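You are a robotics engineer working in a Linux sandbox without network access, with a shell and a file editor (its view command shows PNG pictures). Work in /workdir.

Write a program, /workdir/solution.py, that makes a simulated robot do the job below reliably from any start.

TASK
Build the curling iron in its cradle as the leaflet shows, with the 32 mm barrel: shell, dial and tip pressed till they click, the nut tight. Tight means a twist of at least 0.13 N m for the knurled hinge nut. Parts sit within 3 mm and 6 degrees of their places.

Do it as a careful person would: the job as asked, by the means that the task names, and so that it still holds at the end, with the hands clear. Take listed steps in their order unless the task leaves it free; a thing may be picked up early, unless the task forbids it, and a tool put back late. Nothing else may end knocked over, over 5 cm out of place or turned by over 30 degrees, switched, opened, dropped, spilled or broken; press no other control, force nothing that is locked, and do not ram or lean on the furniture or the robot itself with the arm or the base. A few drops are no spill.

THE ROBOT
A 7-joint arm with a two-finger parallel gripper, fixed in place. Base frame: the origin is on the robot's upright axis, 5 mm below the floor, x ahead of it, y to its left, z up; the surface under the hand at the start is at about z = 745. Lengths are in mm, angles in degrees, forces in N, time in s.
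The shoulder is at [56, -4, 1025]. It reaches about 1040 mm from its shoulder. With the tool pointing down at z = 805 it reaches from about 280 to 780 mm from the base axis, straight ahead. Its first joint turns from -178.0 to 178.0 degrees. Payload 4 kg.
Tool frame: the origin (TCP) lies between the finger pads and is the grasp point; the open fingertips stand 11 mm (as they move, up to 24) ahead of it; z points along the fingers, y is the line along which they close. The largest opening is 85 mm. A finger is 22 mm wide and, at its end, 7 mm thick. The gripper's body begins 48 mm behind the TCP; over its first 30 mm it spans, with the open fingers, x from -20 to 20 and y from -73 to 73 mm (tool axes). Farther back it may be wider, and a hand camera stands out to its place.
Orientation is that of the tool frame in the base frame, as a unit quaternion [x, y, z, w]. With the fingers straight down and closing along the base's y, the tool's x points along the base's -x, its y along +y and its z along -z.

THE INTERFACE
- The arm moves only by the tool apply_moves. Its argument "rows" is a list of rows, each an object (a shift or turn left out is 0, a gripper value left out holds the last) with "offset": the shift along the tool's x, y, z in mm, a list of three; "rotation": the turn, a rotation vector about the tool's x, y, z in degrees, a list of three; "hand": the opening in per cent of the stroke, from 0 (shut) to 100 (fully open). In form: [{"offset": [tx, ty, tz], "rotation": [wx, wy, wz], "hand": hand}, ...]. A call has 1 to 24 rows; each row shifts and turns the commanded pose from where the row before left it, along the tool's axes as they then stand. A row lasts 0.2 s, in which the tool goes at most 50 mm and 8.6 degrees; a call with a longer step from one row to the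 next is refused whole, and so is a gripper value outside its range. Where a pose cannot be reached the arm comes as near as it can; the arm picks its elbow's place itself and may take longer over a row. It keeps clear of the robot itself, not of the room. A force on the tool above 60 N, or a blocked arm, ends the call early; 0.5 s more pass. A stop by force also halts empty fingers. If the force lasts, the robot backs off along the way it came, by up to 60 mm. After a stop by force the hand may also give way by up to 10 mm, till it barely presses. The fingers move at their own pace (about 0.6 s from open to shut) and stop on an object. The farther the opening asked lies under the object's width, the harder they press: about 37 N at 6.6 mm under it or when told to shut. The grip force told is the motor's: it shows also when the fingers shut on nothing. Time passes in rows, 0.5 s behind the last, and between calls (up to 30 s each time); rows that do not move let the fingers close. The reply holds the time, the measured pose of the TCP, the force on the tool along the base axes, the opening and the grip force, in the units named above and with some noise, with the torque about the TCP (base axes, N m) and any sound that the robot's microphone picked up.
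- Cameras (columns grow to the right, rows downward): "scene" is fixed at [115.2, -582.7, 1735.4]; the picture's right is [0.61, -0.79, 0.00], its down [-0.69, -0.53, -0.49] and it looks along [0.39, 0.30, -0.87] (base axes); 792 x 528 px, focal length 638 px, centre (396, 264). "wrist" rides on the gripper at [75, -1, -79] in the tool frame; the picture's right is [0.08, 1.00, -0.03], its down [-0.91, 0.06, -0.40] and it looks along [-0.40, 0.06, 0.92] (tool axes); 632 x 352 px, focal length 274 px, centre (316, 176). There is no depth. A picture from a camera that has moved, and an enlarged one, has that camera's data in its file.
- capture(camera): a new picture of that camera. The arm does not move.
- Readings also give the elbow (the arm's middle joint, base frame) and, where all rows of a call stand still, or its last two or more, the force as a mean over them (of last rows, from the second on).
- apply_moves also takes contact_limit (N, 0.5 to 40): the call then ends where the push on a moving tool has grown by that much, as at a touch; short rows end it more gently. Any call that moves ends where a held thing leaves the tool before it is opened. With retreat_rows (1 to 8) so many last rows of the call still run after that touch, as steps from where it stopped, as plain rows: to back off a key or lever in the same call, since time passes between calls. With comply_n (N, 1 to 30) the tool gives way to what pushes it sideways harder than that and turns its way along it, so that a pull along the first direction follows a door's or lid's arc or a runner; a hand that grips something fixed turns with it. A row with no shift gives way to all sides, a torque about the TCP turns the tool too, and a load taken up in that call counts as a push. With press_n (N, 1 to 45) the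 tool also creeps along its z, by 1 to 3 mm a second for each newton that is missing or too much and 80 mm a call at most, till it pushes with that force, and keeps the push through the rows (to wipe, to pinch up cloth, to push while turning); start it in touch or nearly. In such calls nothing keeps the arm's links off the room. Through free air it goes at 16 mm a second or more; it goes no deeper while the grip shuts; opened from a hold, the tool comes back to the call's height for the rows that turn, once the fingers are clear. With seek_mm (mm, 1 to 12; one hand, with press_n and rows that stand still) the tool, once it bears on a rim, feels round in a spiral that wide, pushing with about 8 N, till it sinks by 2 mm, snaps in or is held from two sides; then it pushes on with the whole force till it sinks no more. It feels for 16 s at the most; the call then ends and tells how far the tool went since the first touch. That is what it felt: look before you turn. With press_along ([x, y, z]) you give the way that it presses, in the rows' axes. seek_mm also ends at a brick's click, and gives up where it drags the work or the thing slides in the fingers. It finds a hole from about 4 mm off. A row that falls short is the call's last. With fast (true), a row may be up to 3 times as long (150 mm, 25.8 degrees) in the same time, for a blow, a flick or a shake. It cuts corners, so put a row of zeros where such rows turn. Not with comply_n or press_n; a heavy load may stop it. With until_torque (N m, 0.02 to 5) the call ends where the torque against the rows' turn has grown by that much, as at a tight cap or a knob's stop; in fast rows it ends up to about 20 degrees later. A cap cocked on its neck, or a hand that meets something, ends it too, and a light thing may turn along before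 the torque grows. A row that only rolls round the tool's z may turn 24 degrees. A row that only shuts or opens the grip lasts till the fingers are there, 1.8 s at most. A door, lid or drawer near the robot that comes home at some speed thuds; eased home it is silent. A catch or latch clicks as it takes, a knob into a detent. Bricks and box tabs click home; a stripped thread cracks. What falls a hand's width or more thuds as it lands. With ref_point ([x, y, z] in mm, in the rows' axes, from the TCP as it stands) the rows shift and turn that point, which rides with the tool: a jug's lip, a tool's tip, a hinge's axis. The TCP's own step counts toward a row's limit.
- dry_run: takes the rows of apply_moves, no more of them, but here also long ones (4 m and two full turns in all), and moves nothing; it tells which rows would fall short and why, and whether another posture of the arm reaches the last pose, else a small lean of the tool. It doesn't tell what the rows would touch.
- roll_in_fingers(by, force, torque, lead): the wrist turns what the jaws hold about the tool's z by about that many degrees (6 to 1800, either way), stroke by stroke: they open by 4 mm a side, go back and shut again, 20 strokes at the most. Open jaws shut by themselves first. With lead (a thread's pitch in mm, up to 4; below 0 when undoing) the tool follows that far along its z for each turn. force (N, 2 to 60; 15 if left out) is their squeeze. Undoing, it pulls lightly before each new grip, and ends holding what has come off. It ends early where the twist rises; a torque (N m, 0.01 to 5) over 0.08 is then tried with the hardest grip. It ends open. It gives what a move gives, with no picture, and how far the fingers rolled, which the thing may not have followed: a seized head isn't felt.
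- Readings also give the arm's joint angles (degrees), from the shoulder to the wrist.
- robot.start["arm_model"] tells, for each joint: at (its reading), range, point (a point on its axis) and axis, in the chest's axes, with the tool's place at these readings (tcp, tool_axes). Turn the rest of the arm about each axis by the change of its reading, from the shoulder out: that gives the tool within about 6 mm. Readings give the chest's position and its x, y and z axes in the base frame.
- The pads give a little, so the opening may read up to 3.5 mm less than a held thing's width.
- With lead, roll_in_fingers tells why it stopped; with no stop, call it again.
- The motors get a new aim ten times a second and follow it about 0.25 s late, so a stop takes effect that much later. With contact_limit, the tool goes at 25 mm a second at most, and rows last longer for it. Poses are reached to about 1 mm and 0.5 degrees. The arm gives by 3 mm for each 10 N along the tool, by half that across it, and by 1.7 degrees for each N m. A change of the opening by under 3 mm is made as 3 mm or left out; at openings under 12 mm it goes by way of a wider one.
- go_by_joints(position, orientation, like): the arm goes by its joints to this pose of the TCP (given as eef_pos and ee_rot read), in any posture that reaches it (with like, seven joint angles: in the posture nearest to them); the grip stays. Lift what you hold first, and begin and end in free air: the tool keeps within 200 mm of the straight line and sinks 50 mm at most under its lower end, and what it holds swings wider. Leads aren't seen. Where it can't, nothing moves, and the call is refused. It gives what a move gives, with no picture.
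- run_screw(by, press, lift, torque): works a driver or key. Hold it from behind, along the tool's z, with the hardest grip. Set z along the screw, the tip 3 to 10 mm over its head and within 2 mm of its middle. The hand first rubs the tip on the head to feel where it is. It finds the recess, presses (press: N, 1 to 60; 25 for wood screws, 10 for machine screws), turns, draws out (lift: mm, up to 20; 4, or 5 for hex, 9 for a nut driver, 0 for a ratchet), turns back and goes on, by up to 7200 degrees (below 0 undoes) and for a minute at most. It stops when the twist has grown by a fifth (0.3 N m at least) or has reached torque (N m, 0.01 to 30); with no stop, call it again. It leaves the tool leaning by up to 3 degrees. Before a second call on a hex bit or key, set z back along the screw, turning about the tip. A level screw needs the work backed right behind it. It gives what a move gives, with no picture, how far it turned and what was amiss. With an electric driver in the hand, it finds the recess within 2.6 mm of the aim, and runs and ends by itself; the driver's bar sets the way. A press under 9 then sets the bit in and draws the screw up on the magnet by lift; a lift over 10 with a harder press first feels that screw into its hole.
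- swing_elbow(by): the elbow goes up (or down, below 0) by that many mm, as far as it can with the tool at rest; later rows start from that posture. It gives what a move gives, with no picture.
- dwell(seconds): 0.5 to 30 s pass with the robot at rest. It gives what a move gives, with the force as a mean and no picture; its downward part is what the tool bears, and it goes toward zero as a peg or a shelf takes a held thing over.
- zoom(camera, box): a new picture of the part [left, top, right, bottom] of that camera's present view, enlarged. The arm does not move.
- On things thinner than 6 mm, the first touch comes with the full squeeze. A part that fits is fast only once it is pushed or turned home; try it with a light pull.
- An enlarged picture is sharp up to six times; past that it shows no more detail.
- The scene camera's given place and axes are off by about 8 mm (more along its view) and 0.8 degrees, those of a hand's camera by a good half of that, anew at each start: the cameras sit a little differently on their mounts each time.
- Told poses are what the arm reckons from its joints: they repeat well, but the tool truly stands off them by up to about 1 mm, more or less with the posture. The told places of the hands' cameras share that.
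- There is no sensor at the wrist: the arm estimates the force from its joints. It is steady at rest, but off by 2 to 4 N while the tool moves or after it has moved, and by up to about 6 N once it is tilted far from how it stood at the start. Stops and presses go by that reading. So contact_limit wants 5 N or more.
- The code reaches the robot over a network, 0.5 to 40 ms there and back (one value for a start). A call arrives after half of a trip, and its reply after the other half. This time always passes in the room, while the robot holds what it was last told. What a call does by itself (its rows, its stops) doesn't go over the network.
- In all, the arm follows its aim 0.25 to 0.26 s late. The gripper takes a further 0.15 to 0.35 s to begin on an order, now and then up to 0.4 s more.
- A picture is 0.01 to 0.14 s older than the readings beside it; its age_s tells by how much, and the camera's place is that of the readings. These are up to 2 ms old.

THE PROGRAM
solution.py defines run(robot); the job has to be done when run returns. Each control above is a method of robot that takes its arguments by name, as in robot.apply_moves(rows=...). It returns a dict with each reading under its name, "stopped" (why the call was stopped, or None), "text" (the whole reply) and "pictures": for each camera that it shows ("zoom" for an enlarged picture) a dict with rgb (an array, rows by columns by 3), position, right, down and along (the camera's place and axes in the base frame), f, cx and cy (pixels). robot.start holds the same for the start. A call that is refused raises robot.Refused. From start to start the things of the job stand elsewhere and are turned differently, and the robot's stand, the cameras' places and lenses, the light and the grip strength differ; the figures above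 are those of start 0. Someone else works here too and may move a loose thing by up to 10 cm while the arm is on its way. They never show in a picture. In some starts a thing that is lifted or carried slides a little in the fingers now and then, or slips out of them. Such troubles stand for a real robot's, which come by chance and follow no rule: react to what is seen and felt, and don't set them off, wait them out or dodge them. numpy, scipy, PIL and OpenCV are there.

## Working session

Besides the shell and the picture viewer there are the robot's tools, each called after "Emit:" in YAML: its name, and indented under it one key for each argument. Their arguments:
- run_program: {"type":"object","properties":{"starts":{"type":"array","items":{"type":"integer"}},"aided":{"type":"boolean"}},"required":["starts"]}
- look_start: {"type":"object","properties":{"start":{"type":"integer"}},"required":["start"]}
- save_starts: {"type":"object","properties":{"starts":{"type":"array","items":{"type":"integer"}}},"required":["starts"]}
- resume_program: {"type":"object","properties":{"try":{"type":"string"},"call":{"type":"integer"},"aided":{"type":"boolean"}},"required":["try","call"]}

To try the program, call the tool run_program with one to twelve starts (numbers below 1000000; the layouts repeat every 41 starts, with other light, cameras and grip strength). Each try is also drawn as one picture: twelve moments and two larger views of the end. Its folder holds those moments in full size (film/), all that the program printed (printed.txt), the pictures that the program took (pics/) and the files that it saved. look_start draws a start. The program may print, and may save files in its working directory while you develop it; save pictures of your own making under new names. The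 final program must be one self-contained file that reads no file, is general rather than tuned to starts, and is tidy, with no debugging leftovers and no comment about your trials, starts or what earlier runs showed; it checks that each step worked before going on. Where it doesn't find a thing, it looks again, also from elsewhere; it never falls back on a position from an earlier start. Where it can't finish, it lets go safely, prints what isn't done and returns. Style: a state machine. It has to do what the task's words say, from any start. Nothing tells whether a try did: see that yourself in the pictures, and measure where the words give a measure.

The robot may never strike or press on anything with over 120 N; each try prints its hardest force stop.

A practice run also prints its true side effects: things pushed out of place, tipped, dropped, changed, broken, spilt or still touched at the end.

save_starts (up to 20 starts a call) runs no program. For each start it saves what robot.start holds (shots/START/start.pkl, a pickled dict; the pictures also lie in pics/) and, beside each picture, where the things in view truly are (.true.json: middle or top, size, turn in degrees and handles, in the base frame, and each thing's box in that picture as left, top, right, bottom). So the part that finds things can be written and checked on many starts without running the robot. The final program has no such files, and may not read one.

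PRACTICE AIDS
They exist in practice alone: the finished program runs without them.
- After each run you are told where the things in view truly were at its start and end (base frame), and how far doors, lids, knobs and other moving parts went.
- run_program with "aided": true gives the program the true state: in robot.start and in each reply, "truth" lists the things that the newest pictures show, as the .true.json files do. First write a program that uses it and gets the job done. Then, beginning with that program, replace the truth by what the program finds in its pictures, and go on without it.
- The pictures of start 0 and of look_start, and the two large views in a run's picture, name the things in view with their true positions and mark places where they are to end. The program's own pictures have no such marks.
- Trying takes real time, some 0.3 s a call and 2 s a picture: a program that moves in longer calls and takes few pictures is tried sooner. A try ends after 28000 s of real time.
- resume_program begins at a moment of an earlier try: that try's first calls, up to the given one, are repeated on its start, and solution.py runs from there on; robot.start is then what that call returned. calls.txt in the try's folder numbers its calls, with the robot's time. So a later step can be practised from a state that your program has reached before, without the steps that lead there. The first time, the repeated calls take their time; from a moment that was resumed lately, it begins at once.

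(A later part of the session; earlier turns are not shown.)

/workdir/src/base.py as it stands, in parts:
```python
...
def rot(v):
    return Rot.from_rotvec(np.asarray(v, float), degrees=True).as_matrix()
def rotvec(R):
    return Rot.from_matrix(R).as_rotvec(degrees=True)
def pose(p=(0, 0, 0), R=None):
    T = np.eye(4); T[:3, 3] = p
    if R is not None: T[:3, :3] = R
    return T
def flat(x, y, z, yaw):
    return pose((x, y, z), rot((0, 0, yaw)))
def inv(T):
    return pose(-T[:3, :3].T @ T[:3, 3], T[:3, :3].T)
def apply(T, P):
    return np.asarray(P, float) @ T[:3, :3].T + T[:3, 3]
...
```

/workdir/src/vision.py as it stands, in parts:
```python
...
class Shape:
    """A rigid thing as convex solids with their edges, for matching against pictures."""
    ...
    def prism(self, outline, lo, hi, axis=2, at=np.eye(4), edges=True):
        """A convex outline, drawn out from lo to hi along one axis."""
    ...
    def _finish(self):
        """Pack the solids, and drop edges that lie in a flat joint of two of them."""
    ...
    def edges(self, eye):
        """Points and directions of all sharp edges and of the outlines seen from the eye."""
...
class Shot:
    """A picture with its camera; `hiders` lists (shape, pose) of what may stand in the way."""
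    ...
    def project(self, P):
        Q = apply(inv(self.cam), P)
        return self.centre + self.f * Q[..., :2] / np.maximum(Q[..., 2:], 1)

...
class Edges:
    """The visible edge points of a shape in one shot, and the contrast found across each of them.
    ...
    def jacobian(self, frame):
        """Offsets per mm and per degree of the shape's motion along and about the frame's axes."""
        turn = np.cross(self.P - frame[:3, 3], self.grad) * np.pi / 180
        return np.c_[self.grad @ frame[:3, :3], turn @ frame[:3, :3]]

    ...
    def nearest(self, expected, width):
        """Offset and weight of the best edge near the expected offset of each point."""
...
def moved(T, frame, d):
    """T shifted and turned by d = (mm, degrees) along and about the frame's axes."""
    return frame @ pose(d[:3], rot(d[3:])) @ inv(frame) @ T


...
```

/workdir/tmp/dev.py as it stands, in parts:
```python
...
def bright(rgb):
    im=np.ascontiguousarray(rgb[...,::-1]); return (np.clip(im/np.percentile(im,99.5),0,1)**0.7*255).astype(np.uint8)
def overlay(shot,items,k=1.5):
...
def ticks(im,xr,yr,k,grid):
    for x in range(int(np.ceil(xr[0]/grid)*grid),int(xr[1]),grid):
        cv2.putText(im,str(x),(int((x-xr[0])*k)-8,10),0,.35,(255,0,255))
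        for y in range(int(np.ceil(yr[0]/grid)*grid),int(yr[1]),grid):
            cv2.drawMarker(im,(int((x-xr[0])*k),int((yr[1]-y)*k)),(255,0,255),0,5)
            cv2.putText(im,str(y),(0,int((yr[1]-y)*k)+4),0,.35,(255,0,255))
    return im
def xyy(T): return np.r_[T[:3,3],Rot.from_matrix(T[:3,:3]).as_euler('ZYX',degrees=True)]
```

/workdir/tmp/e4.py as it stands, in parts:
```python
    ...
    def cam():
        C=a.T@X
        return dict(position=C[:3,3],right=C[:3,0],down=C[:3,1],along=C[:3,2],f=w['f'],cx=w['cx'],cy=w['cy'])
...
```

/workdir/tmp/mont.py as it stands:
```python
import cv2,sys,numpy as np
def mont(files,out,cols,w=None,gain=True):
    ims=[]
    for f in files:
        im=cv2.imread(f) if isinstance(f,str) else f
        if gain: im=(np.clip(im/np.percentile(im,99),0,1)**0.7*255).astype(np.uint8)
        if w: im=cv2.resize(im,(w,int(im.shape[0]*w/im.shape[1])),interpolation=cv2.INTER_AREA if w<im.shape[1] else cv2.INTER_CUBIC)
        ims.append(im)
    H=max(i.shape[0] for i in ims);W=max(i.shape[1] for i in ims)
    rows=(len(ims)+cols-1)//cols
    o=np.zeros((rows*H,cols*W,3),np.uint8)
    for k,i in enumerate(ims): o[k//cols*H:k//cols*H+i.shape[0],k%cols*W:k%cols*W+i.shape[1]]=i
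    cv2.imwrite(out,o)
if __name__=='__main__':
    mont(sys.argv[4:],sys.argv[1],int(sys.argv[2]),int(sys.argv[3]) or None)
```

View /workdir/tmp/c.png

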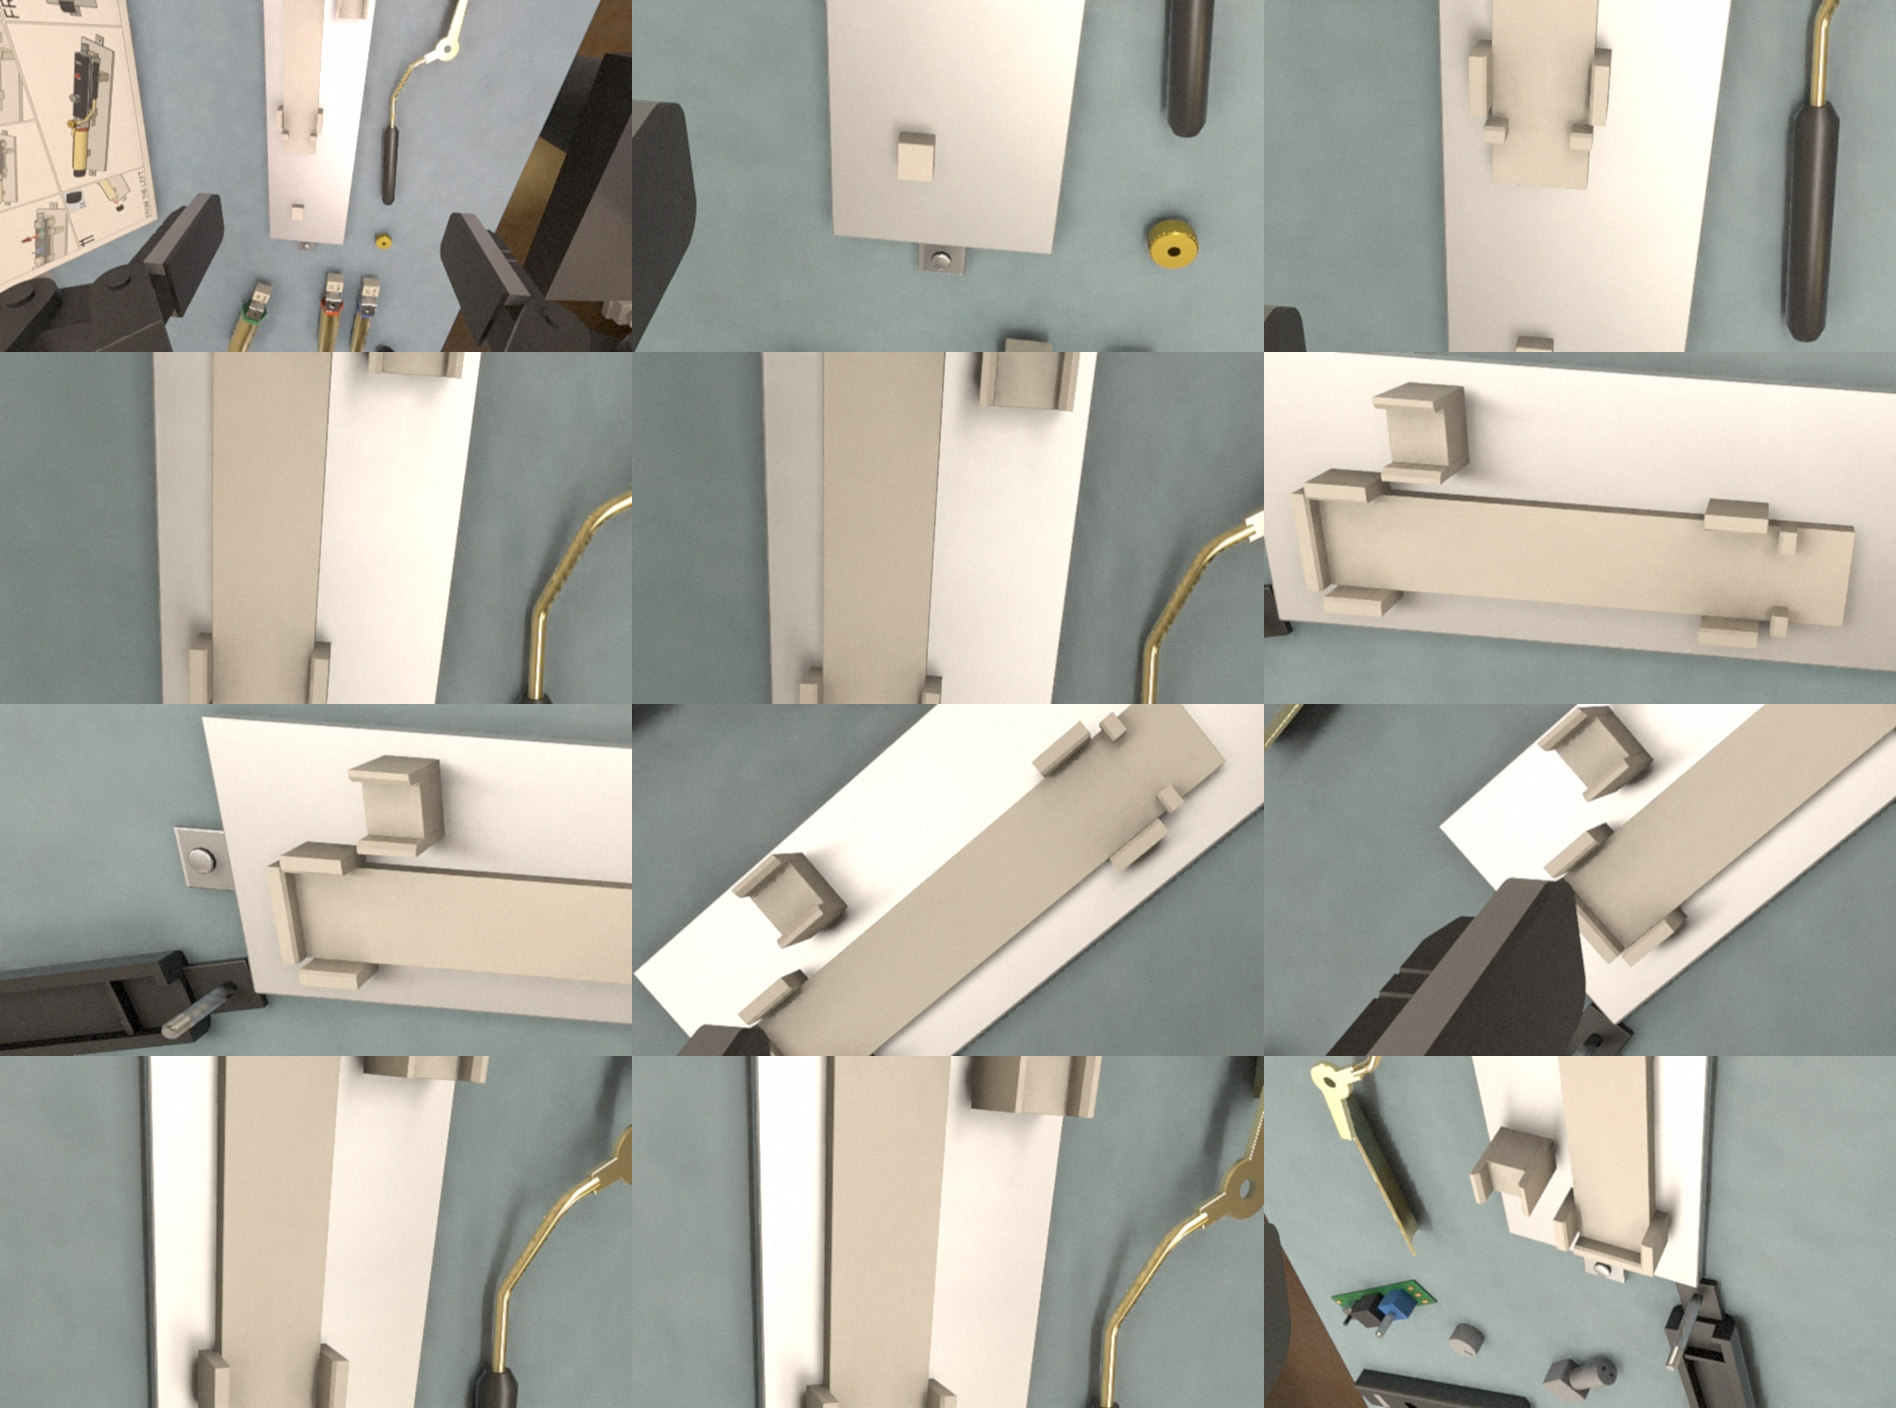

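View /workdir/tmp/a.png

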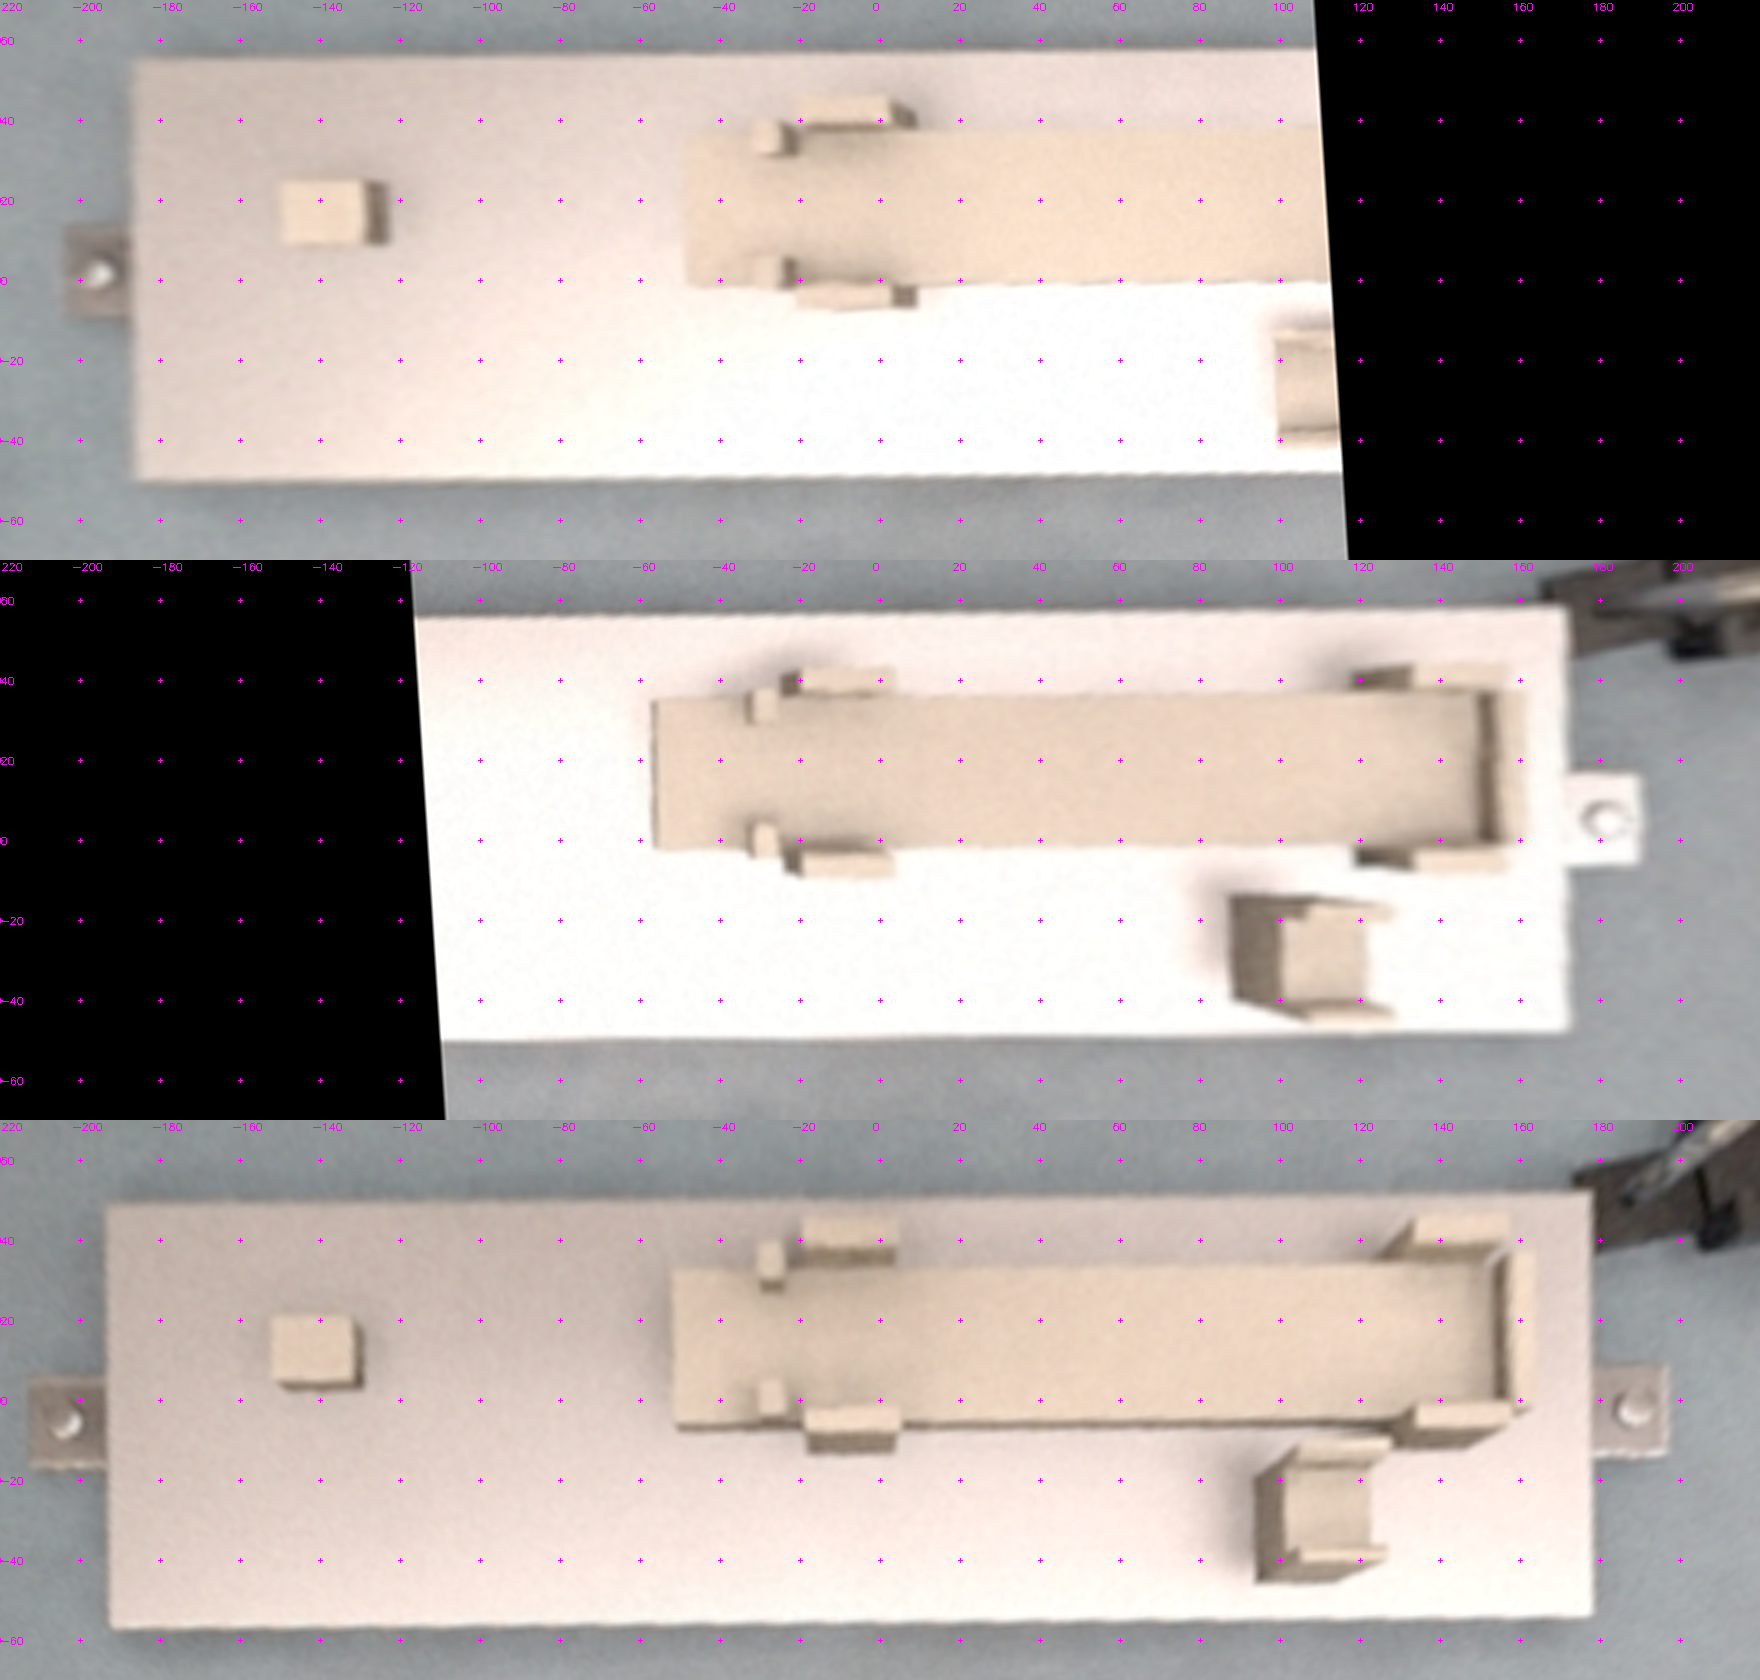

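```bash
cd /workdir; cat >> tmp/dev.py <<'E'
class PP(dict):
    __getattr__=dict.__getitem__
def mfit(pics,build,par,T,fix,fixed=(),free=(9,9,9,.01,.01,3),cal=False,widths=(2,1.2,.8,.5,.35,.3,.3),hid=None,vs=(.3,.05),verbose=True,Ts=None,psig=2.):
    par=PP(par);names=[k for k in par if k not in fixed];p0=np.array([par[k] for k in names],float)
    keys=[tuple(np.round(p['T'][:3,3]/3)) for p in pics];groups=sorted(set(keys));V={g:np.zeros(6) for g in groups}
    n=len(names);N=n+12+6*len(groups);dT=np.zeros(6)
    for w in widths:
        sh=build(par);sh._finish();alt=[]
        for k in names:
            q=PP(par);q[k]+=1e-4;s=build(q);s._finish();s.keep=sh.keep;alt.append(s)
        rows=[]
        for p,g in zip(pics,keys):
            s=Shot(p,fix,hid(p) if hid else ());gi=groups.index(g)
            Tv=moved(T,T,V[g]);e=Edges(s,sh,Tv,3*w+1,3000)
            if not e.n: continue
            eye=apply(inv(Tv),s.cam[:3,3]);P0=sh.edges(eye)[0][e.index]
            J=np.zeros((e.n,N))
            for i,a in enumerate(alt):
                Q=a.edges(eye)[0]
                if len(Q)==len(sh.edges(eye)[0]): J[:,i]=np.sum(((Q[e.index]-P0)/1e-4)@T[:3,:3].T*e.grad,1)
            J[:,n:n+6]=e.jacobian(T);J[:,n+6:n+12]=-e.jacobian(s.cam);J[:,n+12+6*gi:n+18+6*gi]=e.jacobian(T)
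            rows.append((e,J))
        sig=np.r_[[psig]*n,free,[5,5,5,1,1,1] if cal else [1e-4]*6,([vs[0]]*3+[vs[1]]*3)*len(groups)]
        off=np.r_[np.array([par[k] for k in names])-p0,dT,np.zeros(6),np.concatenate([V[g] for g in groups])]
        d=np.zeros(N)
        for it in range(5):
            H=np.diag(1/np.maximum(sig,1e-4)**2);gg=-H@off;met=[]
            for e,J in rows:
                o,wt=e.nearest(J@d,max(w,.7*e.pixel));met.append((wt>.2)&(abs(o-J@d)<.2+.5*e.pixel));wt=wt/(.3+e.pixel)**2*.3
                H+=(J.T*wt)@J;gg+=(J.T*wt)@o
            d=np.linalg.solve(H,gg)
        for i,k in enumerate(names): par[k]+=d[i]
        T=moved(T,T,d[n:n+6]);dT+=d[n:n+6];fix=fix@pose(d[n+6:n+9],rot(d[n+9:n+12]))
        for i,g in enumerate(groups): V[g]=V[g]+d[n+12+6*i:n+18+6*i]
    sd=np.sqrt(np.diag(np.linalg.inv(H)))
    if verbose:
        print('share %.2f'%np.concatenate(met).mean(),'pose',xyy(T),'fix',fix[:3,3],rotvec(fix[:3,:3]))
        print(', '.join(f"{k}={par[k]:.2f}"+(f"(±{sd[i]:.1f})" if sd[i]>.15 else '') for i,k in enumerate(names)))
        print('view offsets',' '.join(str(V[g][:3].round(1)) for g in groups))
    return par,T,fix,[moved(T,T,V[g]) for g in keys]
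def pad_shape(gap,drop=None):
    s=Shape()
    for k in(-1,1): s.box(-13,13,k*(gap/2-1),k*(gap/2+22),-70,27,edges=False)
    return s
E
cat > tmp/m2.py <<'E'
exec(open('/workdir/tmp/dev.py').read())
L,tr=pickle.load(open('runs/007_start14/log.pkl','rb'))
def wall(s,x0,x1,y0,y1,z0,z1,cy,cz,axis=0):
    k=np.sign(y1-y0)
    s.prism([(y0,z0),(y1,z0),(y1,z1),(y0+k*cy,z1),(y0,z1-cz)],x0,x1,axis)
def cradle(p):
    s=Shape()
    s.box(p.px0,p.px1,p.py0,p.py1,0,p.pz)
    s.box(p.bx0,p.bx1,-p.by,p.by,p.pz,p.bz)
    for k in(-1,1):
        wall(s,p.c0,p.c1,k*p.cy0,k*p.cy1,p.pz,p.cz,p.ch,p.chz)
        wall(s,p.c2,p.c3,k*p.cy0,k*p.cy1,p.pz,p.cz,p.ch,p.chz)
        s.box(p.s0,p.s1,k*p.sy0,k*p.sy1,p.bz,p.sz)
        wall(s,p.h0,p.h1,p.hy+k*p.hi,p.hy+k*p.ho,p.pz,p.hz,p.ch,p.chz)
    s.box(p.h0,p.h1,p.hy-p.hi,p.hy+p.hi,p.pz,p.hs)
    wall(s,-p.ey,p.ey,p.e0,p.e1,p.pz,p.ez,p.ch,p.chz,1)
    s.box(p.r0,p.r1,-p.ry,p.ry,p.pz,p.rz)
    ym=(p.py0+p.py1)/2
    s.box(p.px0-p.t,p.px0,ym-p.tw,ym+p.tw,0,p.tz);s.box(p.px1,p.px1+p.t,ym-p.tw,ym+p.tw,0,p.tz)
    return s
par=dict(px0=-167,px1=198,py0=-69,py1=37,pz=4,bx0=-30,bx1=171,by=18.5,bz=10,c0=2,c1=26,c2=145,c3=168,cy0=18.6,cy1=23.5,cz=22,ch=2,chz=2,s0=-6,s1=-1,sy0=12,sy1=18,sz=19,h0=117,h1=137,hy=-44,hi=9,ho=13,hz=38,hs=28,ey=18,e0=171,e1=176,ez=21,r0=-123,r1=-103,ry=8,rz=13,t=18,tw=11,tz=3)
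T=flat(496,-97,738,-97.5)@flat(-23,16,0,0)
pics=L[:35]
hid=lambda p:[(pad_shape(85),p['T'])]
def plate(p): return Shape().box(p.px0,p.px1,p.py0,p.py1,0,p.pz)
q,T,fix,Tv=mfit([p for p in pics[::5]],plate,{k:par[k] for k in('px0','px1','py0','py1','pz')},T,np.eye(4),('px0','py1','pz'),cal=True,widths=(6,5,4,3,2,1),hid=hid,psig=5)
par.update(q)
pickle.dump((par,T,fix),open('tmp/c0.pkl','wb'))
mont([overlay(Shot(pics[i],fix),[(cradle(PP(par)),T)]) for i in (11,12,14,23,2,34)],'tmp/a.png',2,gain=False)
E
python3 tmp/m2.py
```

```text
share 0.98 pose [517.53 -75.4  742.68 -96.16  -0.     0.  ] fix [-0.71  6.57  3.02] [-0.06  0.26 -0.85]
px1=199.49(±3.5), py0=-67.52(±1.0)
view offsets [-0.  0.  0.] [-0.1  0.1 -0. ] [ 0.  -0.2 -0. ] [0.  0.1 0. ] [ 0.  -0.1  0.1] [-0.   0.1 -0.1] [ 0.  -0.1  0. ]
```

View /workdir/tmp/a.png

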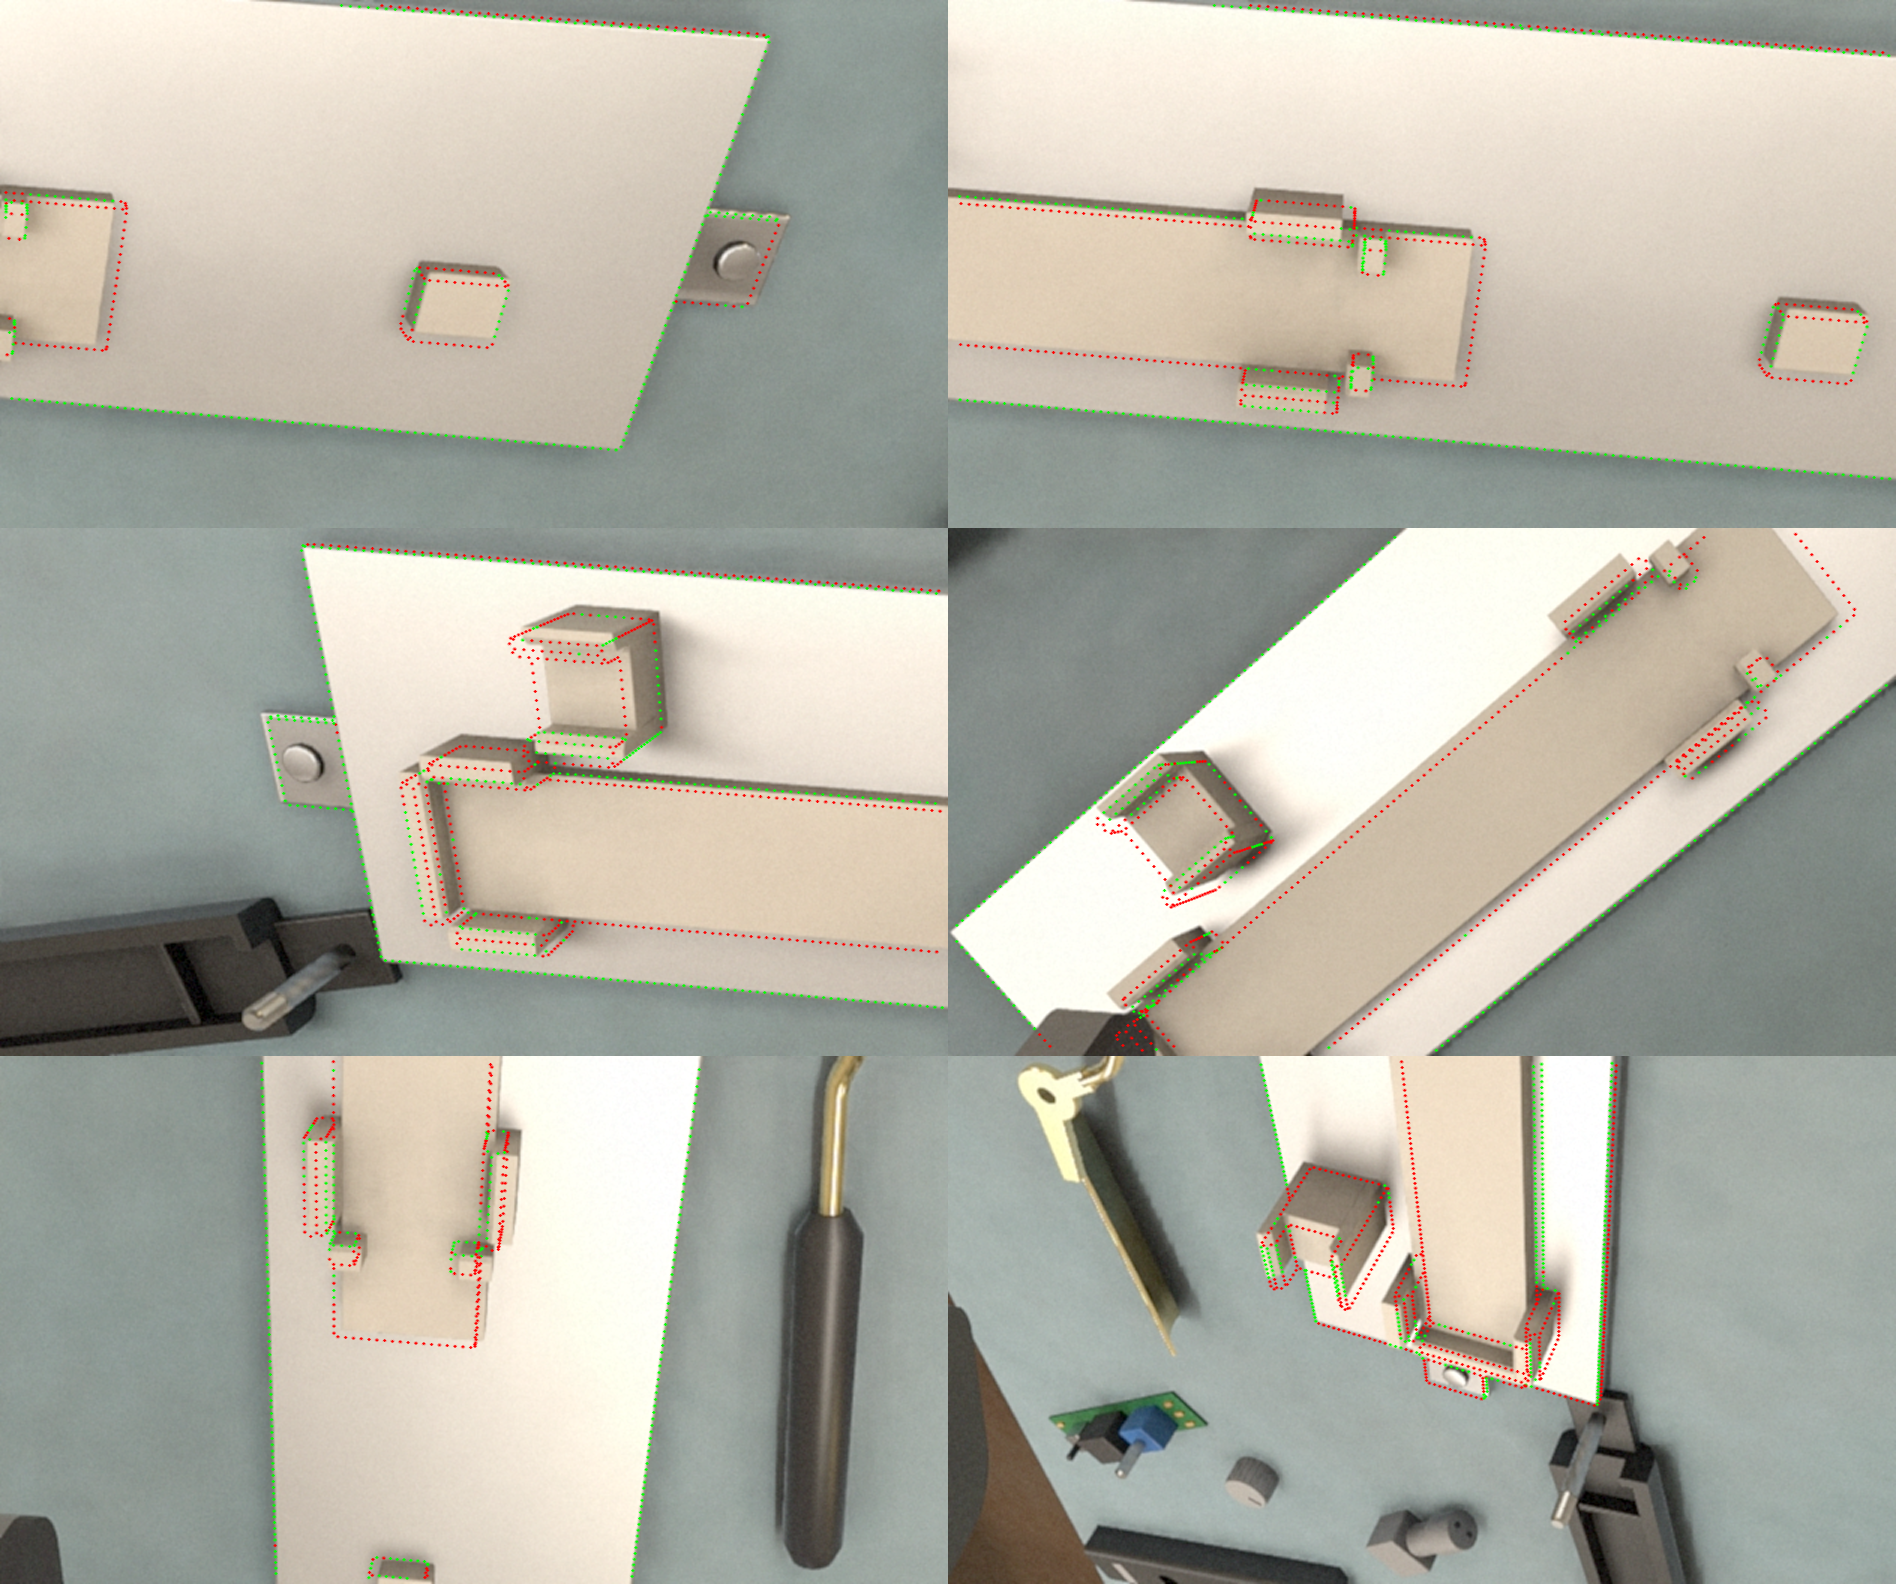

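```bash
cd /workdir; python3 - <<'E'
s=open('tmp/m2.py').read()
s=s[:s.index("def plate")]+'''
par,T,fix=pickle.load(open('tmp/c0.pkl','rb'))
T=T@flat(0,-1.5,0,0)
for k in('py0','py1'):par[k]+=1.5
par.update(bx0=-26.5,c0=4,c1=27,cy0=19,cy1=24.5,hy=-44,h0=116,h1=136,hz=37,t=20,tw=11.5,r0=-123,r1=-103.5,e0=172,e1=177,ho=14,hi=10)
par,T,fix,Tv=mfit(pics,cradle,par,T,fix,('s1',),free=(9,9,9,1,1,3),cal=True,widths=(1.5,1.2,1,.8,.6,.5,.4,.3,.3),hid=hid,psig=3)
pickle.dump((dict(par),T,fix),open('tmp/c1.pkl','wb'))
mont([overlay(Shot(pics[i],fix),[(cradle(PP(par)),Tv[i])]) for i in (12,14,23,34)],'tmp/a.png',2,gain=False)
'''
open('tmp/m3.py','w').write(s)
E
time python3 tmp/m3.py
```

```text
share 0.91 pose [515.32 -76.72 746.39 -96.58  -0.02   0.14] fix [-0.15  6.88  0.99] [-0.06  0.08 -0.47]
px0=-169.55(±0.9), px1=198.87(±1.1), py0=-65.46(±0.3), py1=39.35(±0.2), pz=0.10, bx0=-28.27(±0.2), bx1=170.01(±0.9), by=18.46, bz=8.79, c0=3.65(±0.2), c1=25.54(±0.2), c2=145.54(±0.8), c3=167.19(±0.9), cy0=18.35, cy1=24.48, cz=21.95(±0.2), ch=1.42, chz=3.21(±0.8), s0=-6.92(±0.2), sy0=12.09, sy1=19.88(±0.2), sz=19.62(±0.3), h0=114.66(±0.6), h1=134.44(±0.7), hy=-43.88(±0.2), hi=9.93, ho=13.37, hz=32.24(±0.3), hs=22.07(±0.3), ey=18.51(±0.2), e0=174.29(±1.0), e1=175.77(±1.0), ez=16.89(±0.4), r0=-125.20(±0.7), r1=-105.62(±0.6), ry=7.74, rz=9.05(±0.4), t=18.99(±0.2), tw=11.25, tz=-0.12(±0.3)
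view offsets [-0.   0.2  0. ] [-0.2 -0.1  0.2] [-0.1 -0.2 -0.1] [ 0.1  0.2 -0. ] [ 0.2 -0.2  0. ] [ 0.   0.  -0.2] [0.  0.  0.1]
real	0m11.896s
user	0m17.668s
sys	0m0.195s
```

View /workdir/tmp/a.png

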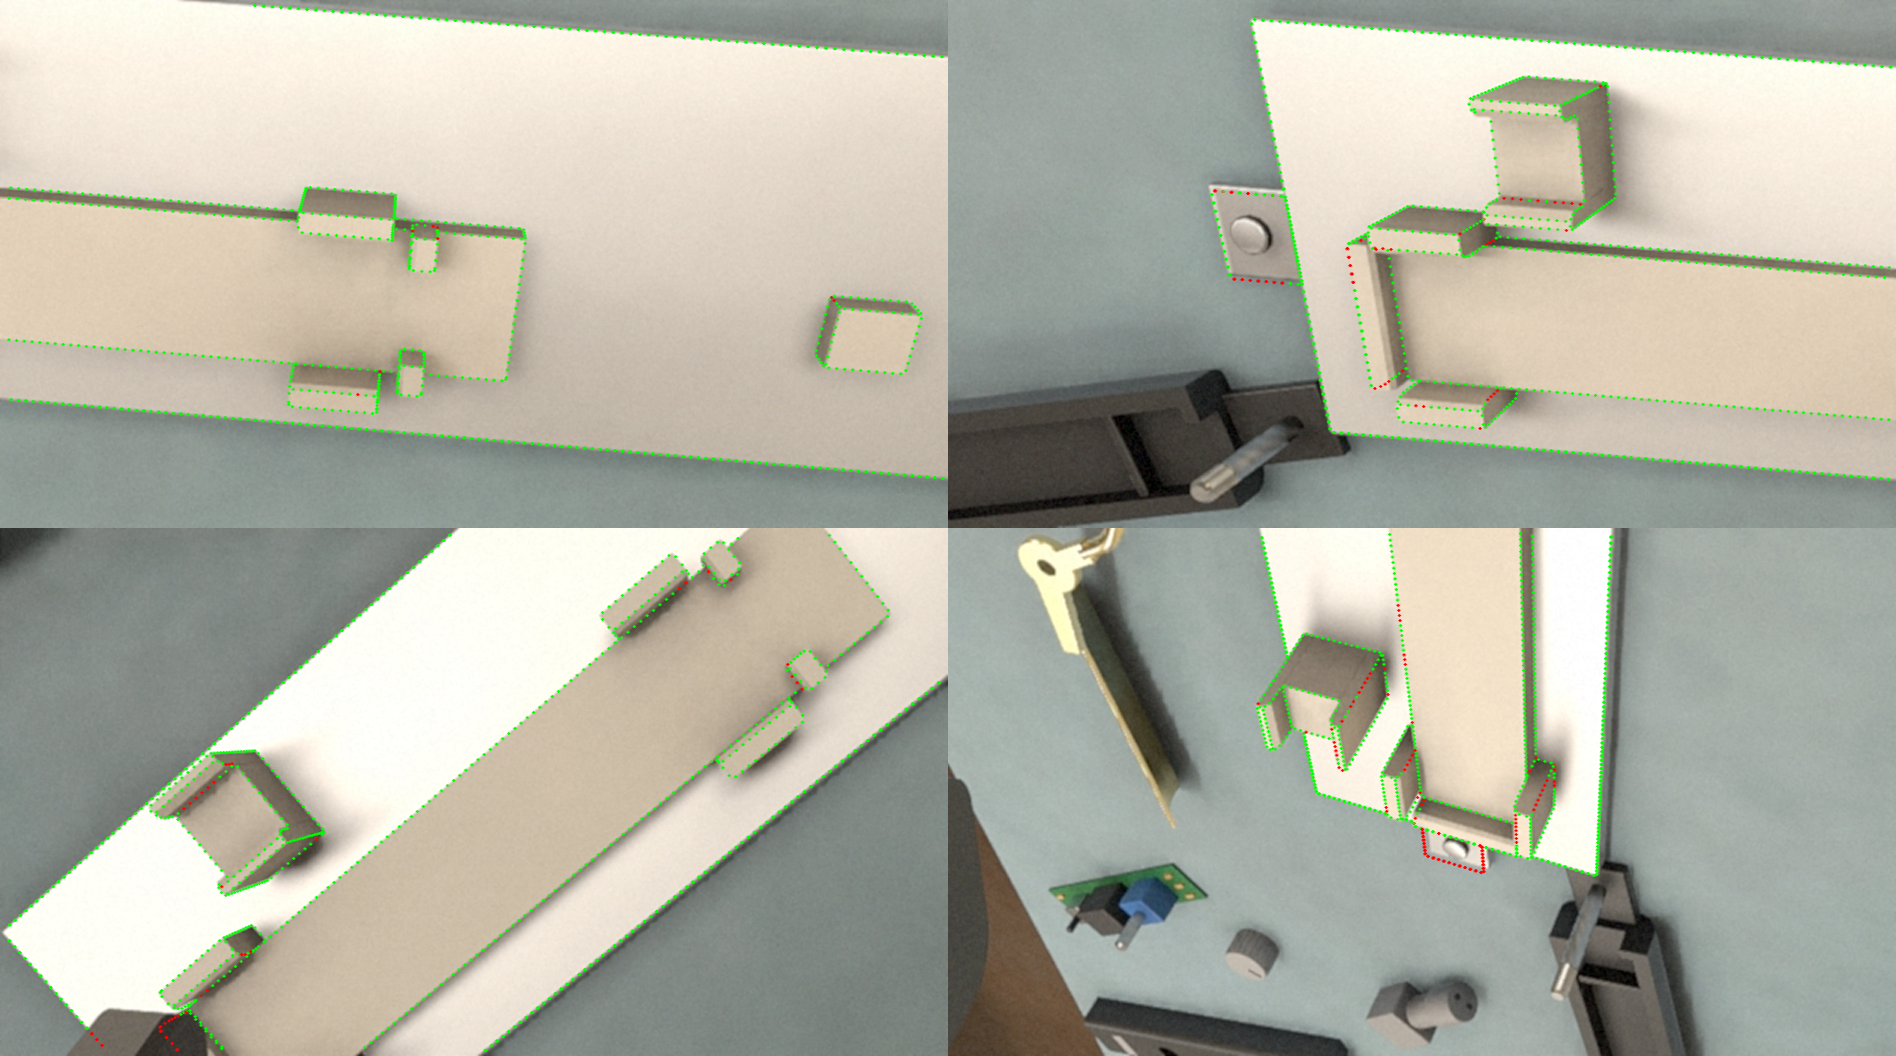

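```bash
cd /workdir; python3 - <<'E'
s=open('tmp/m2.py').read()
s=s[:s.index("def plate")]+'''
par,T,fix=pickle.load(open('tmp/c1.pkl','rb'))
T=T@flat(0,0,-6,0)
for k in('pz','bz','cz','sz','hz','hs','ez','rz'):par[k]+=6
par.update(e0=170.3,e1=176,tz=3,t=20,tw=12,ez=par['ez']+1)
pics=L[:35]+L[35:50]+L[90:111]+pickle.load(open('runs/006_start14/log.pkl','rb'))[2:6]
par,T,fix,Tv=mfit(pics,cradle,par,T,fix,('s1','pz'),free=(9,9,9,1,1,3),cal=True,widths=(1,.8,.6,.5,.4,.3,.3),hid=hid,psig=3)
par,T,fix,Tv=mfit(pics,cradle,par,T,fix,('s1',),free=(9,9,9,1,1,3),cal=True,widths=(.8,.6,.5,.4,.3,.3),hid=hid,psig=3)
pickle.dump((dict(par),T,fix),open('tmp/c2.pkl','wb'))
mont([overlay(Shot(pics[i],fix),[(cradle(PP(par)),Tv[i])]) for i in (26,34)],'tmp/a.png',2,gain=False)
'''
open('tmp/m3.py','w').write(s)
E
time python3 tmp/m3.py
```

```text
share 0.82 pose [515.51 -76.81 740.37 -96.84  -0.06   0.24] fix [0.35 6.91 0.37] [-0.07 -0.05 -0.24]
px0=-170.00(±0.2), px1=199.38(±0.2), py0=-65.65, py1=39.38, bx0=-28.40, bx1=170.33(±0.2), by=18.51, bz=14.74, c0=3.60, c1=25.56, c2=145.80(±0.2), c3=167.63(±0.2), cy0=18.35, cy1=24.52, cz=27.98(±0.2), ch=1.43, chz=3.64(±0.8), s0=-6.99(±0.2), sy0=12.12, sy1=19.91, sz=25.54(±0.3), h0=114.87, h1=134.70(±0.2), hy=-43.98, hi=9.92, ho=13.39, hz=38.22(±0.2), hs=28.08(±0.2), ey=18.53, e0=170.01(±0.2), e1=176.22(±0.2), ez=22.66(±0.2), r0=-125.67(±0.3), r1=-105.94(±0.2), ry=7.76, rz=15.02(±0.3), t=21.81, tw=11.37, tz=1.67(±0.2)
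view offsets [ 0.1 -0.1 -0.1] [-0.1 -0.   0.3] [ 0.1  0.  -0. ] [-0.1  0.1  0.1] [-0.   0.2  0. ] [-0.  -0.1  0. ] [-0.2 -0.  -0. ] [-0.  -0.2 -0.1] [-0.1 -0.   0. ] [ 0.1  0.2 -0.1] [-0.1 -0.   0. ] [ 0.1  0.  -0.1] [0.  0.3 0.1] [ 0.2 -0.3 -0.1] [ 0.1 -0.1 -0.3] [-0.1 -0.1  0.1] [ 0. -0.  0.]
share 0.83 pose [515.48 -76.79 738.34 -96.84  -0.05   0.21] fix [0.34 6.88 0.52] [-0.07 -0.04 -0.24]
px0=-169.95(±0.2), px1=199.36(±0.2), py0=-65.63, py1=39.41, pz=8.05(±0.2), bx0=-28.39, bx1=170.34(±3.0), by=18.49, bz=16.76(±0.2), c0=3.60, c1=25.56, c2=145.77(±0.2), c3=167.61(±0.2), cy0=18.32, cy1=24.50, cz=29.96(±0.2), ch=1.45, chz=3.88(±0.8), s0=-7.00(±0.2), sy0=12.12, sy1=19.90, sz=27.52(±0.3), h0=114.85, h1=134.67(±0.2), hy=-43.95, hi=9.90, ho=13.38, hz=40.17(±0.3), hs=30.04(±0.3), ey=18.52, e0=169.97(±0.2), e1=176.21(±0.2), ez=24.58(±0.2), r0=-125.66(±0.3), r1=-105.92(±0.2), ry=7.75, rz=16.96(±0.4), t=21.96, tw=11.39, tz=3.57(±0.2)
view offsets [ 0.1 -0.1 -0.1] [-0.1  0.1  0.3] [ 0.1 -0.1  0. ] [-0.1 -0.   0.2] [ 0.   0.2 -0. ] [-0.  -0.1  0. ] [-0.2 -0.  -0. ] [-0.1 -0.2 -0.1] [-0.1 -0.1  0. ] [ 0.1  0.3 -0.1] [-0.1  0.  -0. ] [ 0.1  0.  -0.1] [-0.   0.2  0.1] [ 0.2 -0.2 -0.1] [ 0.1  0.  -0.2] [-0.1 -0.1  0.1] [-0.   0.1  0.1]
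real	0m21.375s
user	0m34.071s
sys	0m0.210s
```

View /workdir/tmp/a.png

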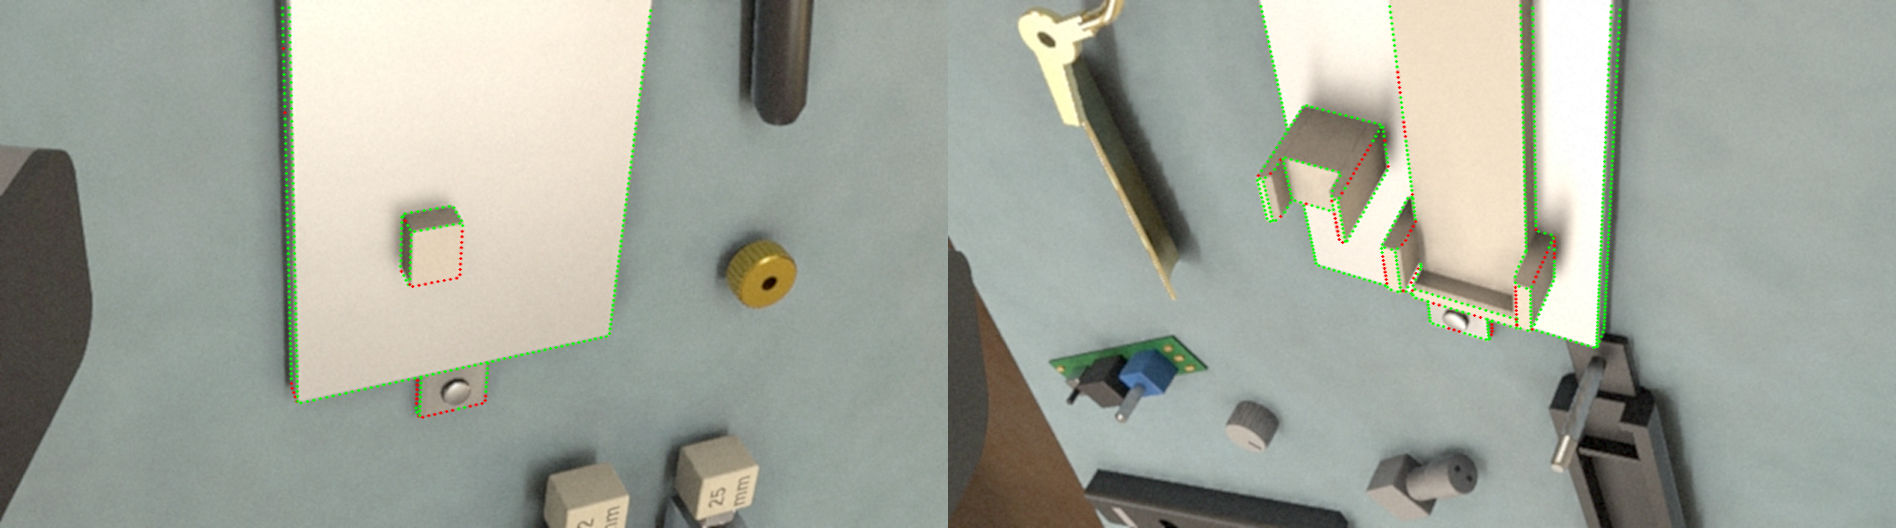

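```bash
cd /workdir; cat > tmp/m4.py <<'E'
exec(open('/workdir/tmp/dev.py').read())
L,tr=pickle.load(open('runs/007_start14/log.pkl','rb'))
tr={t['name']:t for t in tr}
_,C,fix=pickle.load(open('tmp/c2.pkl','rb'))
def multi(idx,T,xr,yr,z,k,axis=2,grid=10):
    a=np.arange(xr[0],xr[1],1/k);b=np.arange(yr[1],yr[0],-1/k)
    A,B=np.meshgrid(a,b);P=apply(T,np.insert(np.stack([A,B],-1),axis,z,-1))
    out=np.zeros(A.shape+(3,),np.uint8)
    for i in idx:
        s=Shot(L[i],fix);uv=s.project(P).astype(np.float32)
        ok=(uv>1).all(-1)&(uv<s.size-2).all(-1)
        out[ok]=cv2.remap(bright(s.rgb),uv[...,0],uv[...,1],cv2.INTER_CUBIC)[ok]
    return ticks(out,xr,yr,k,grid)
def F(n,dy=0): t=tr[n];return flat(*t['centre'][:2],738.3,t['yaw']+dy)
def cams(idx,T): print([apply(inv(T),Shot(L[i],fix).cam[:3,3]).round() for i in idx])
if __name__=='__main__':
    T=F('lower handle shell');cams((35,40,45),T)
    ims=[multi(range(i,i+5),T,(-110,110),(-30,30),12,7) for i in (35,40,45)]
    T=F('upper handle shell');cams((111,115,119),T)
    ims+=[multi(range(i,i+4),T,(-110,110),(-28,28),17,7) for i in (111,119)]
    cv2.imwrite('tmp/a.png',np.vstack(ims))
E
python3 tmp/m4.py
```

```text
[array([ 19., -64., 250.]), array([  2.,  13., 260.]), array([-27., -27., 257.])]
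[array([ 64., -22., 234.]), array([ -9.,  10., 244.]), array([  7., -37., 241.])]
```

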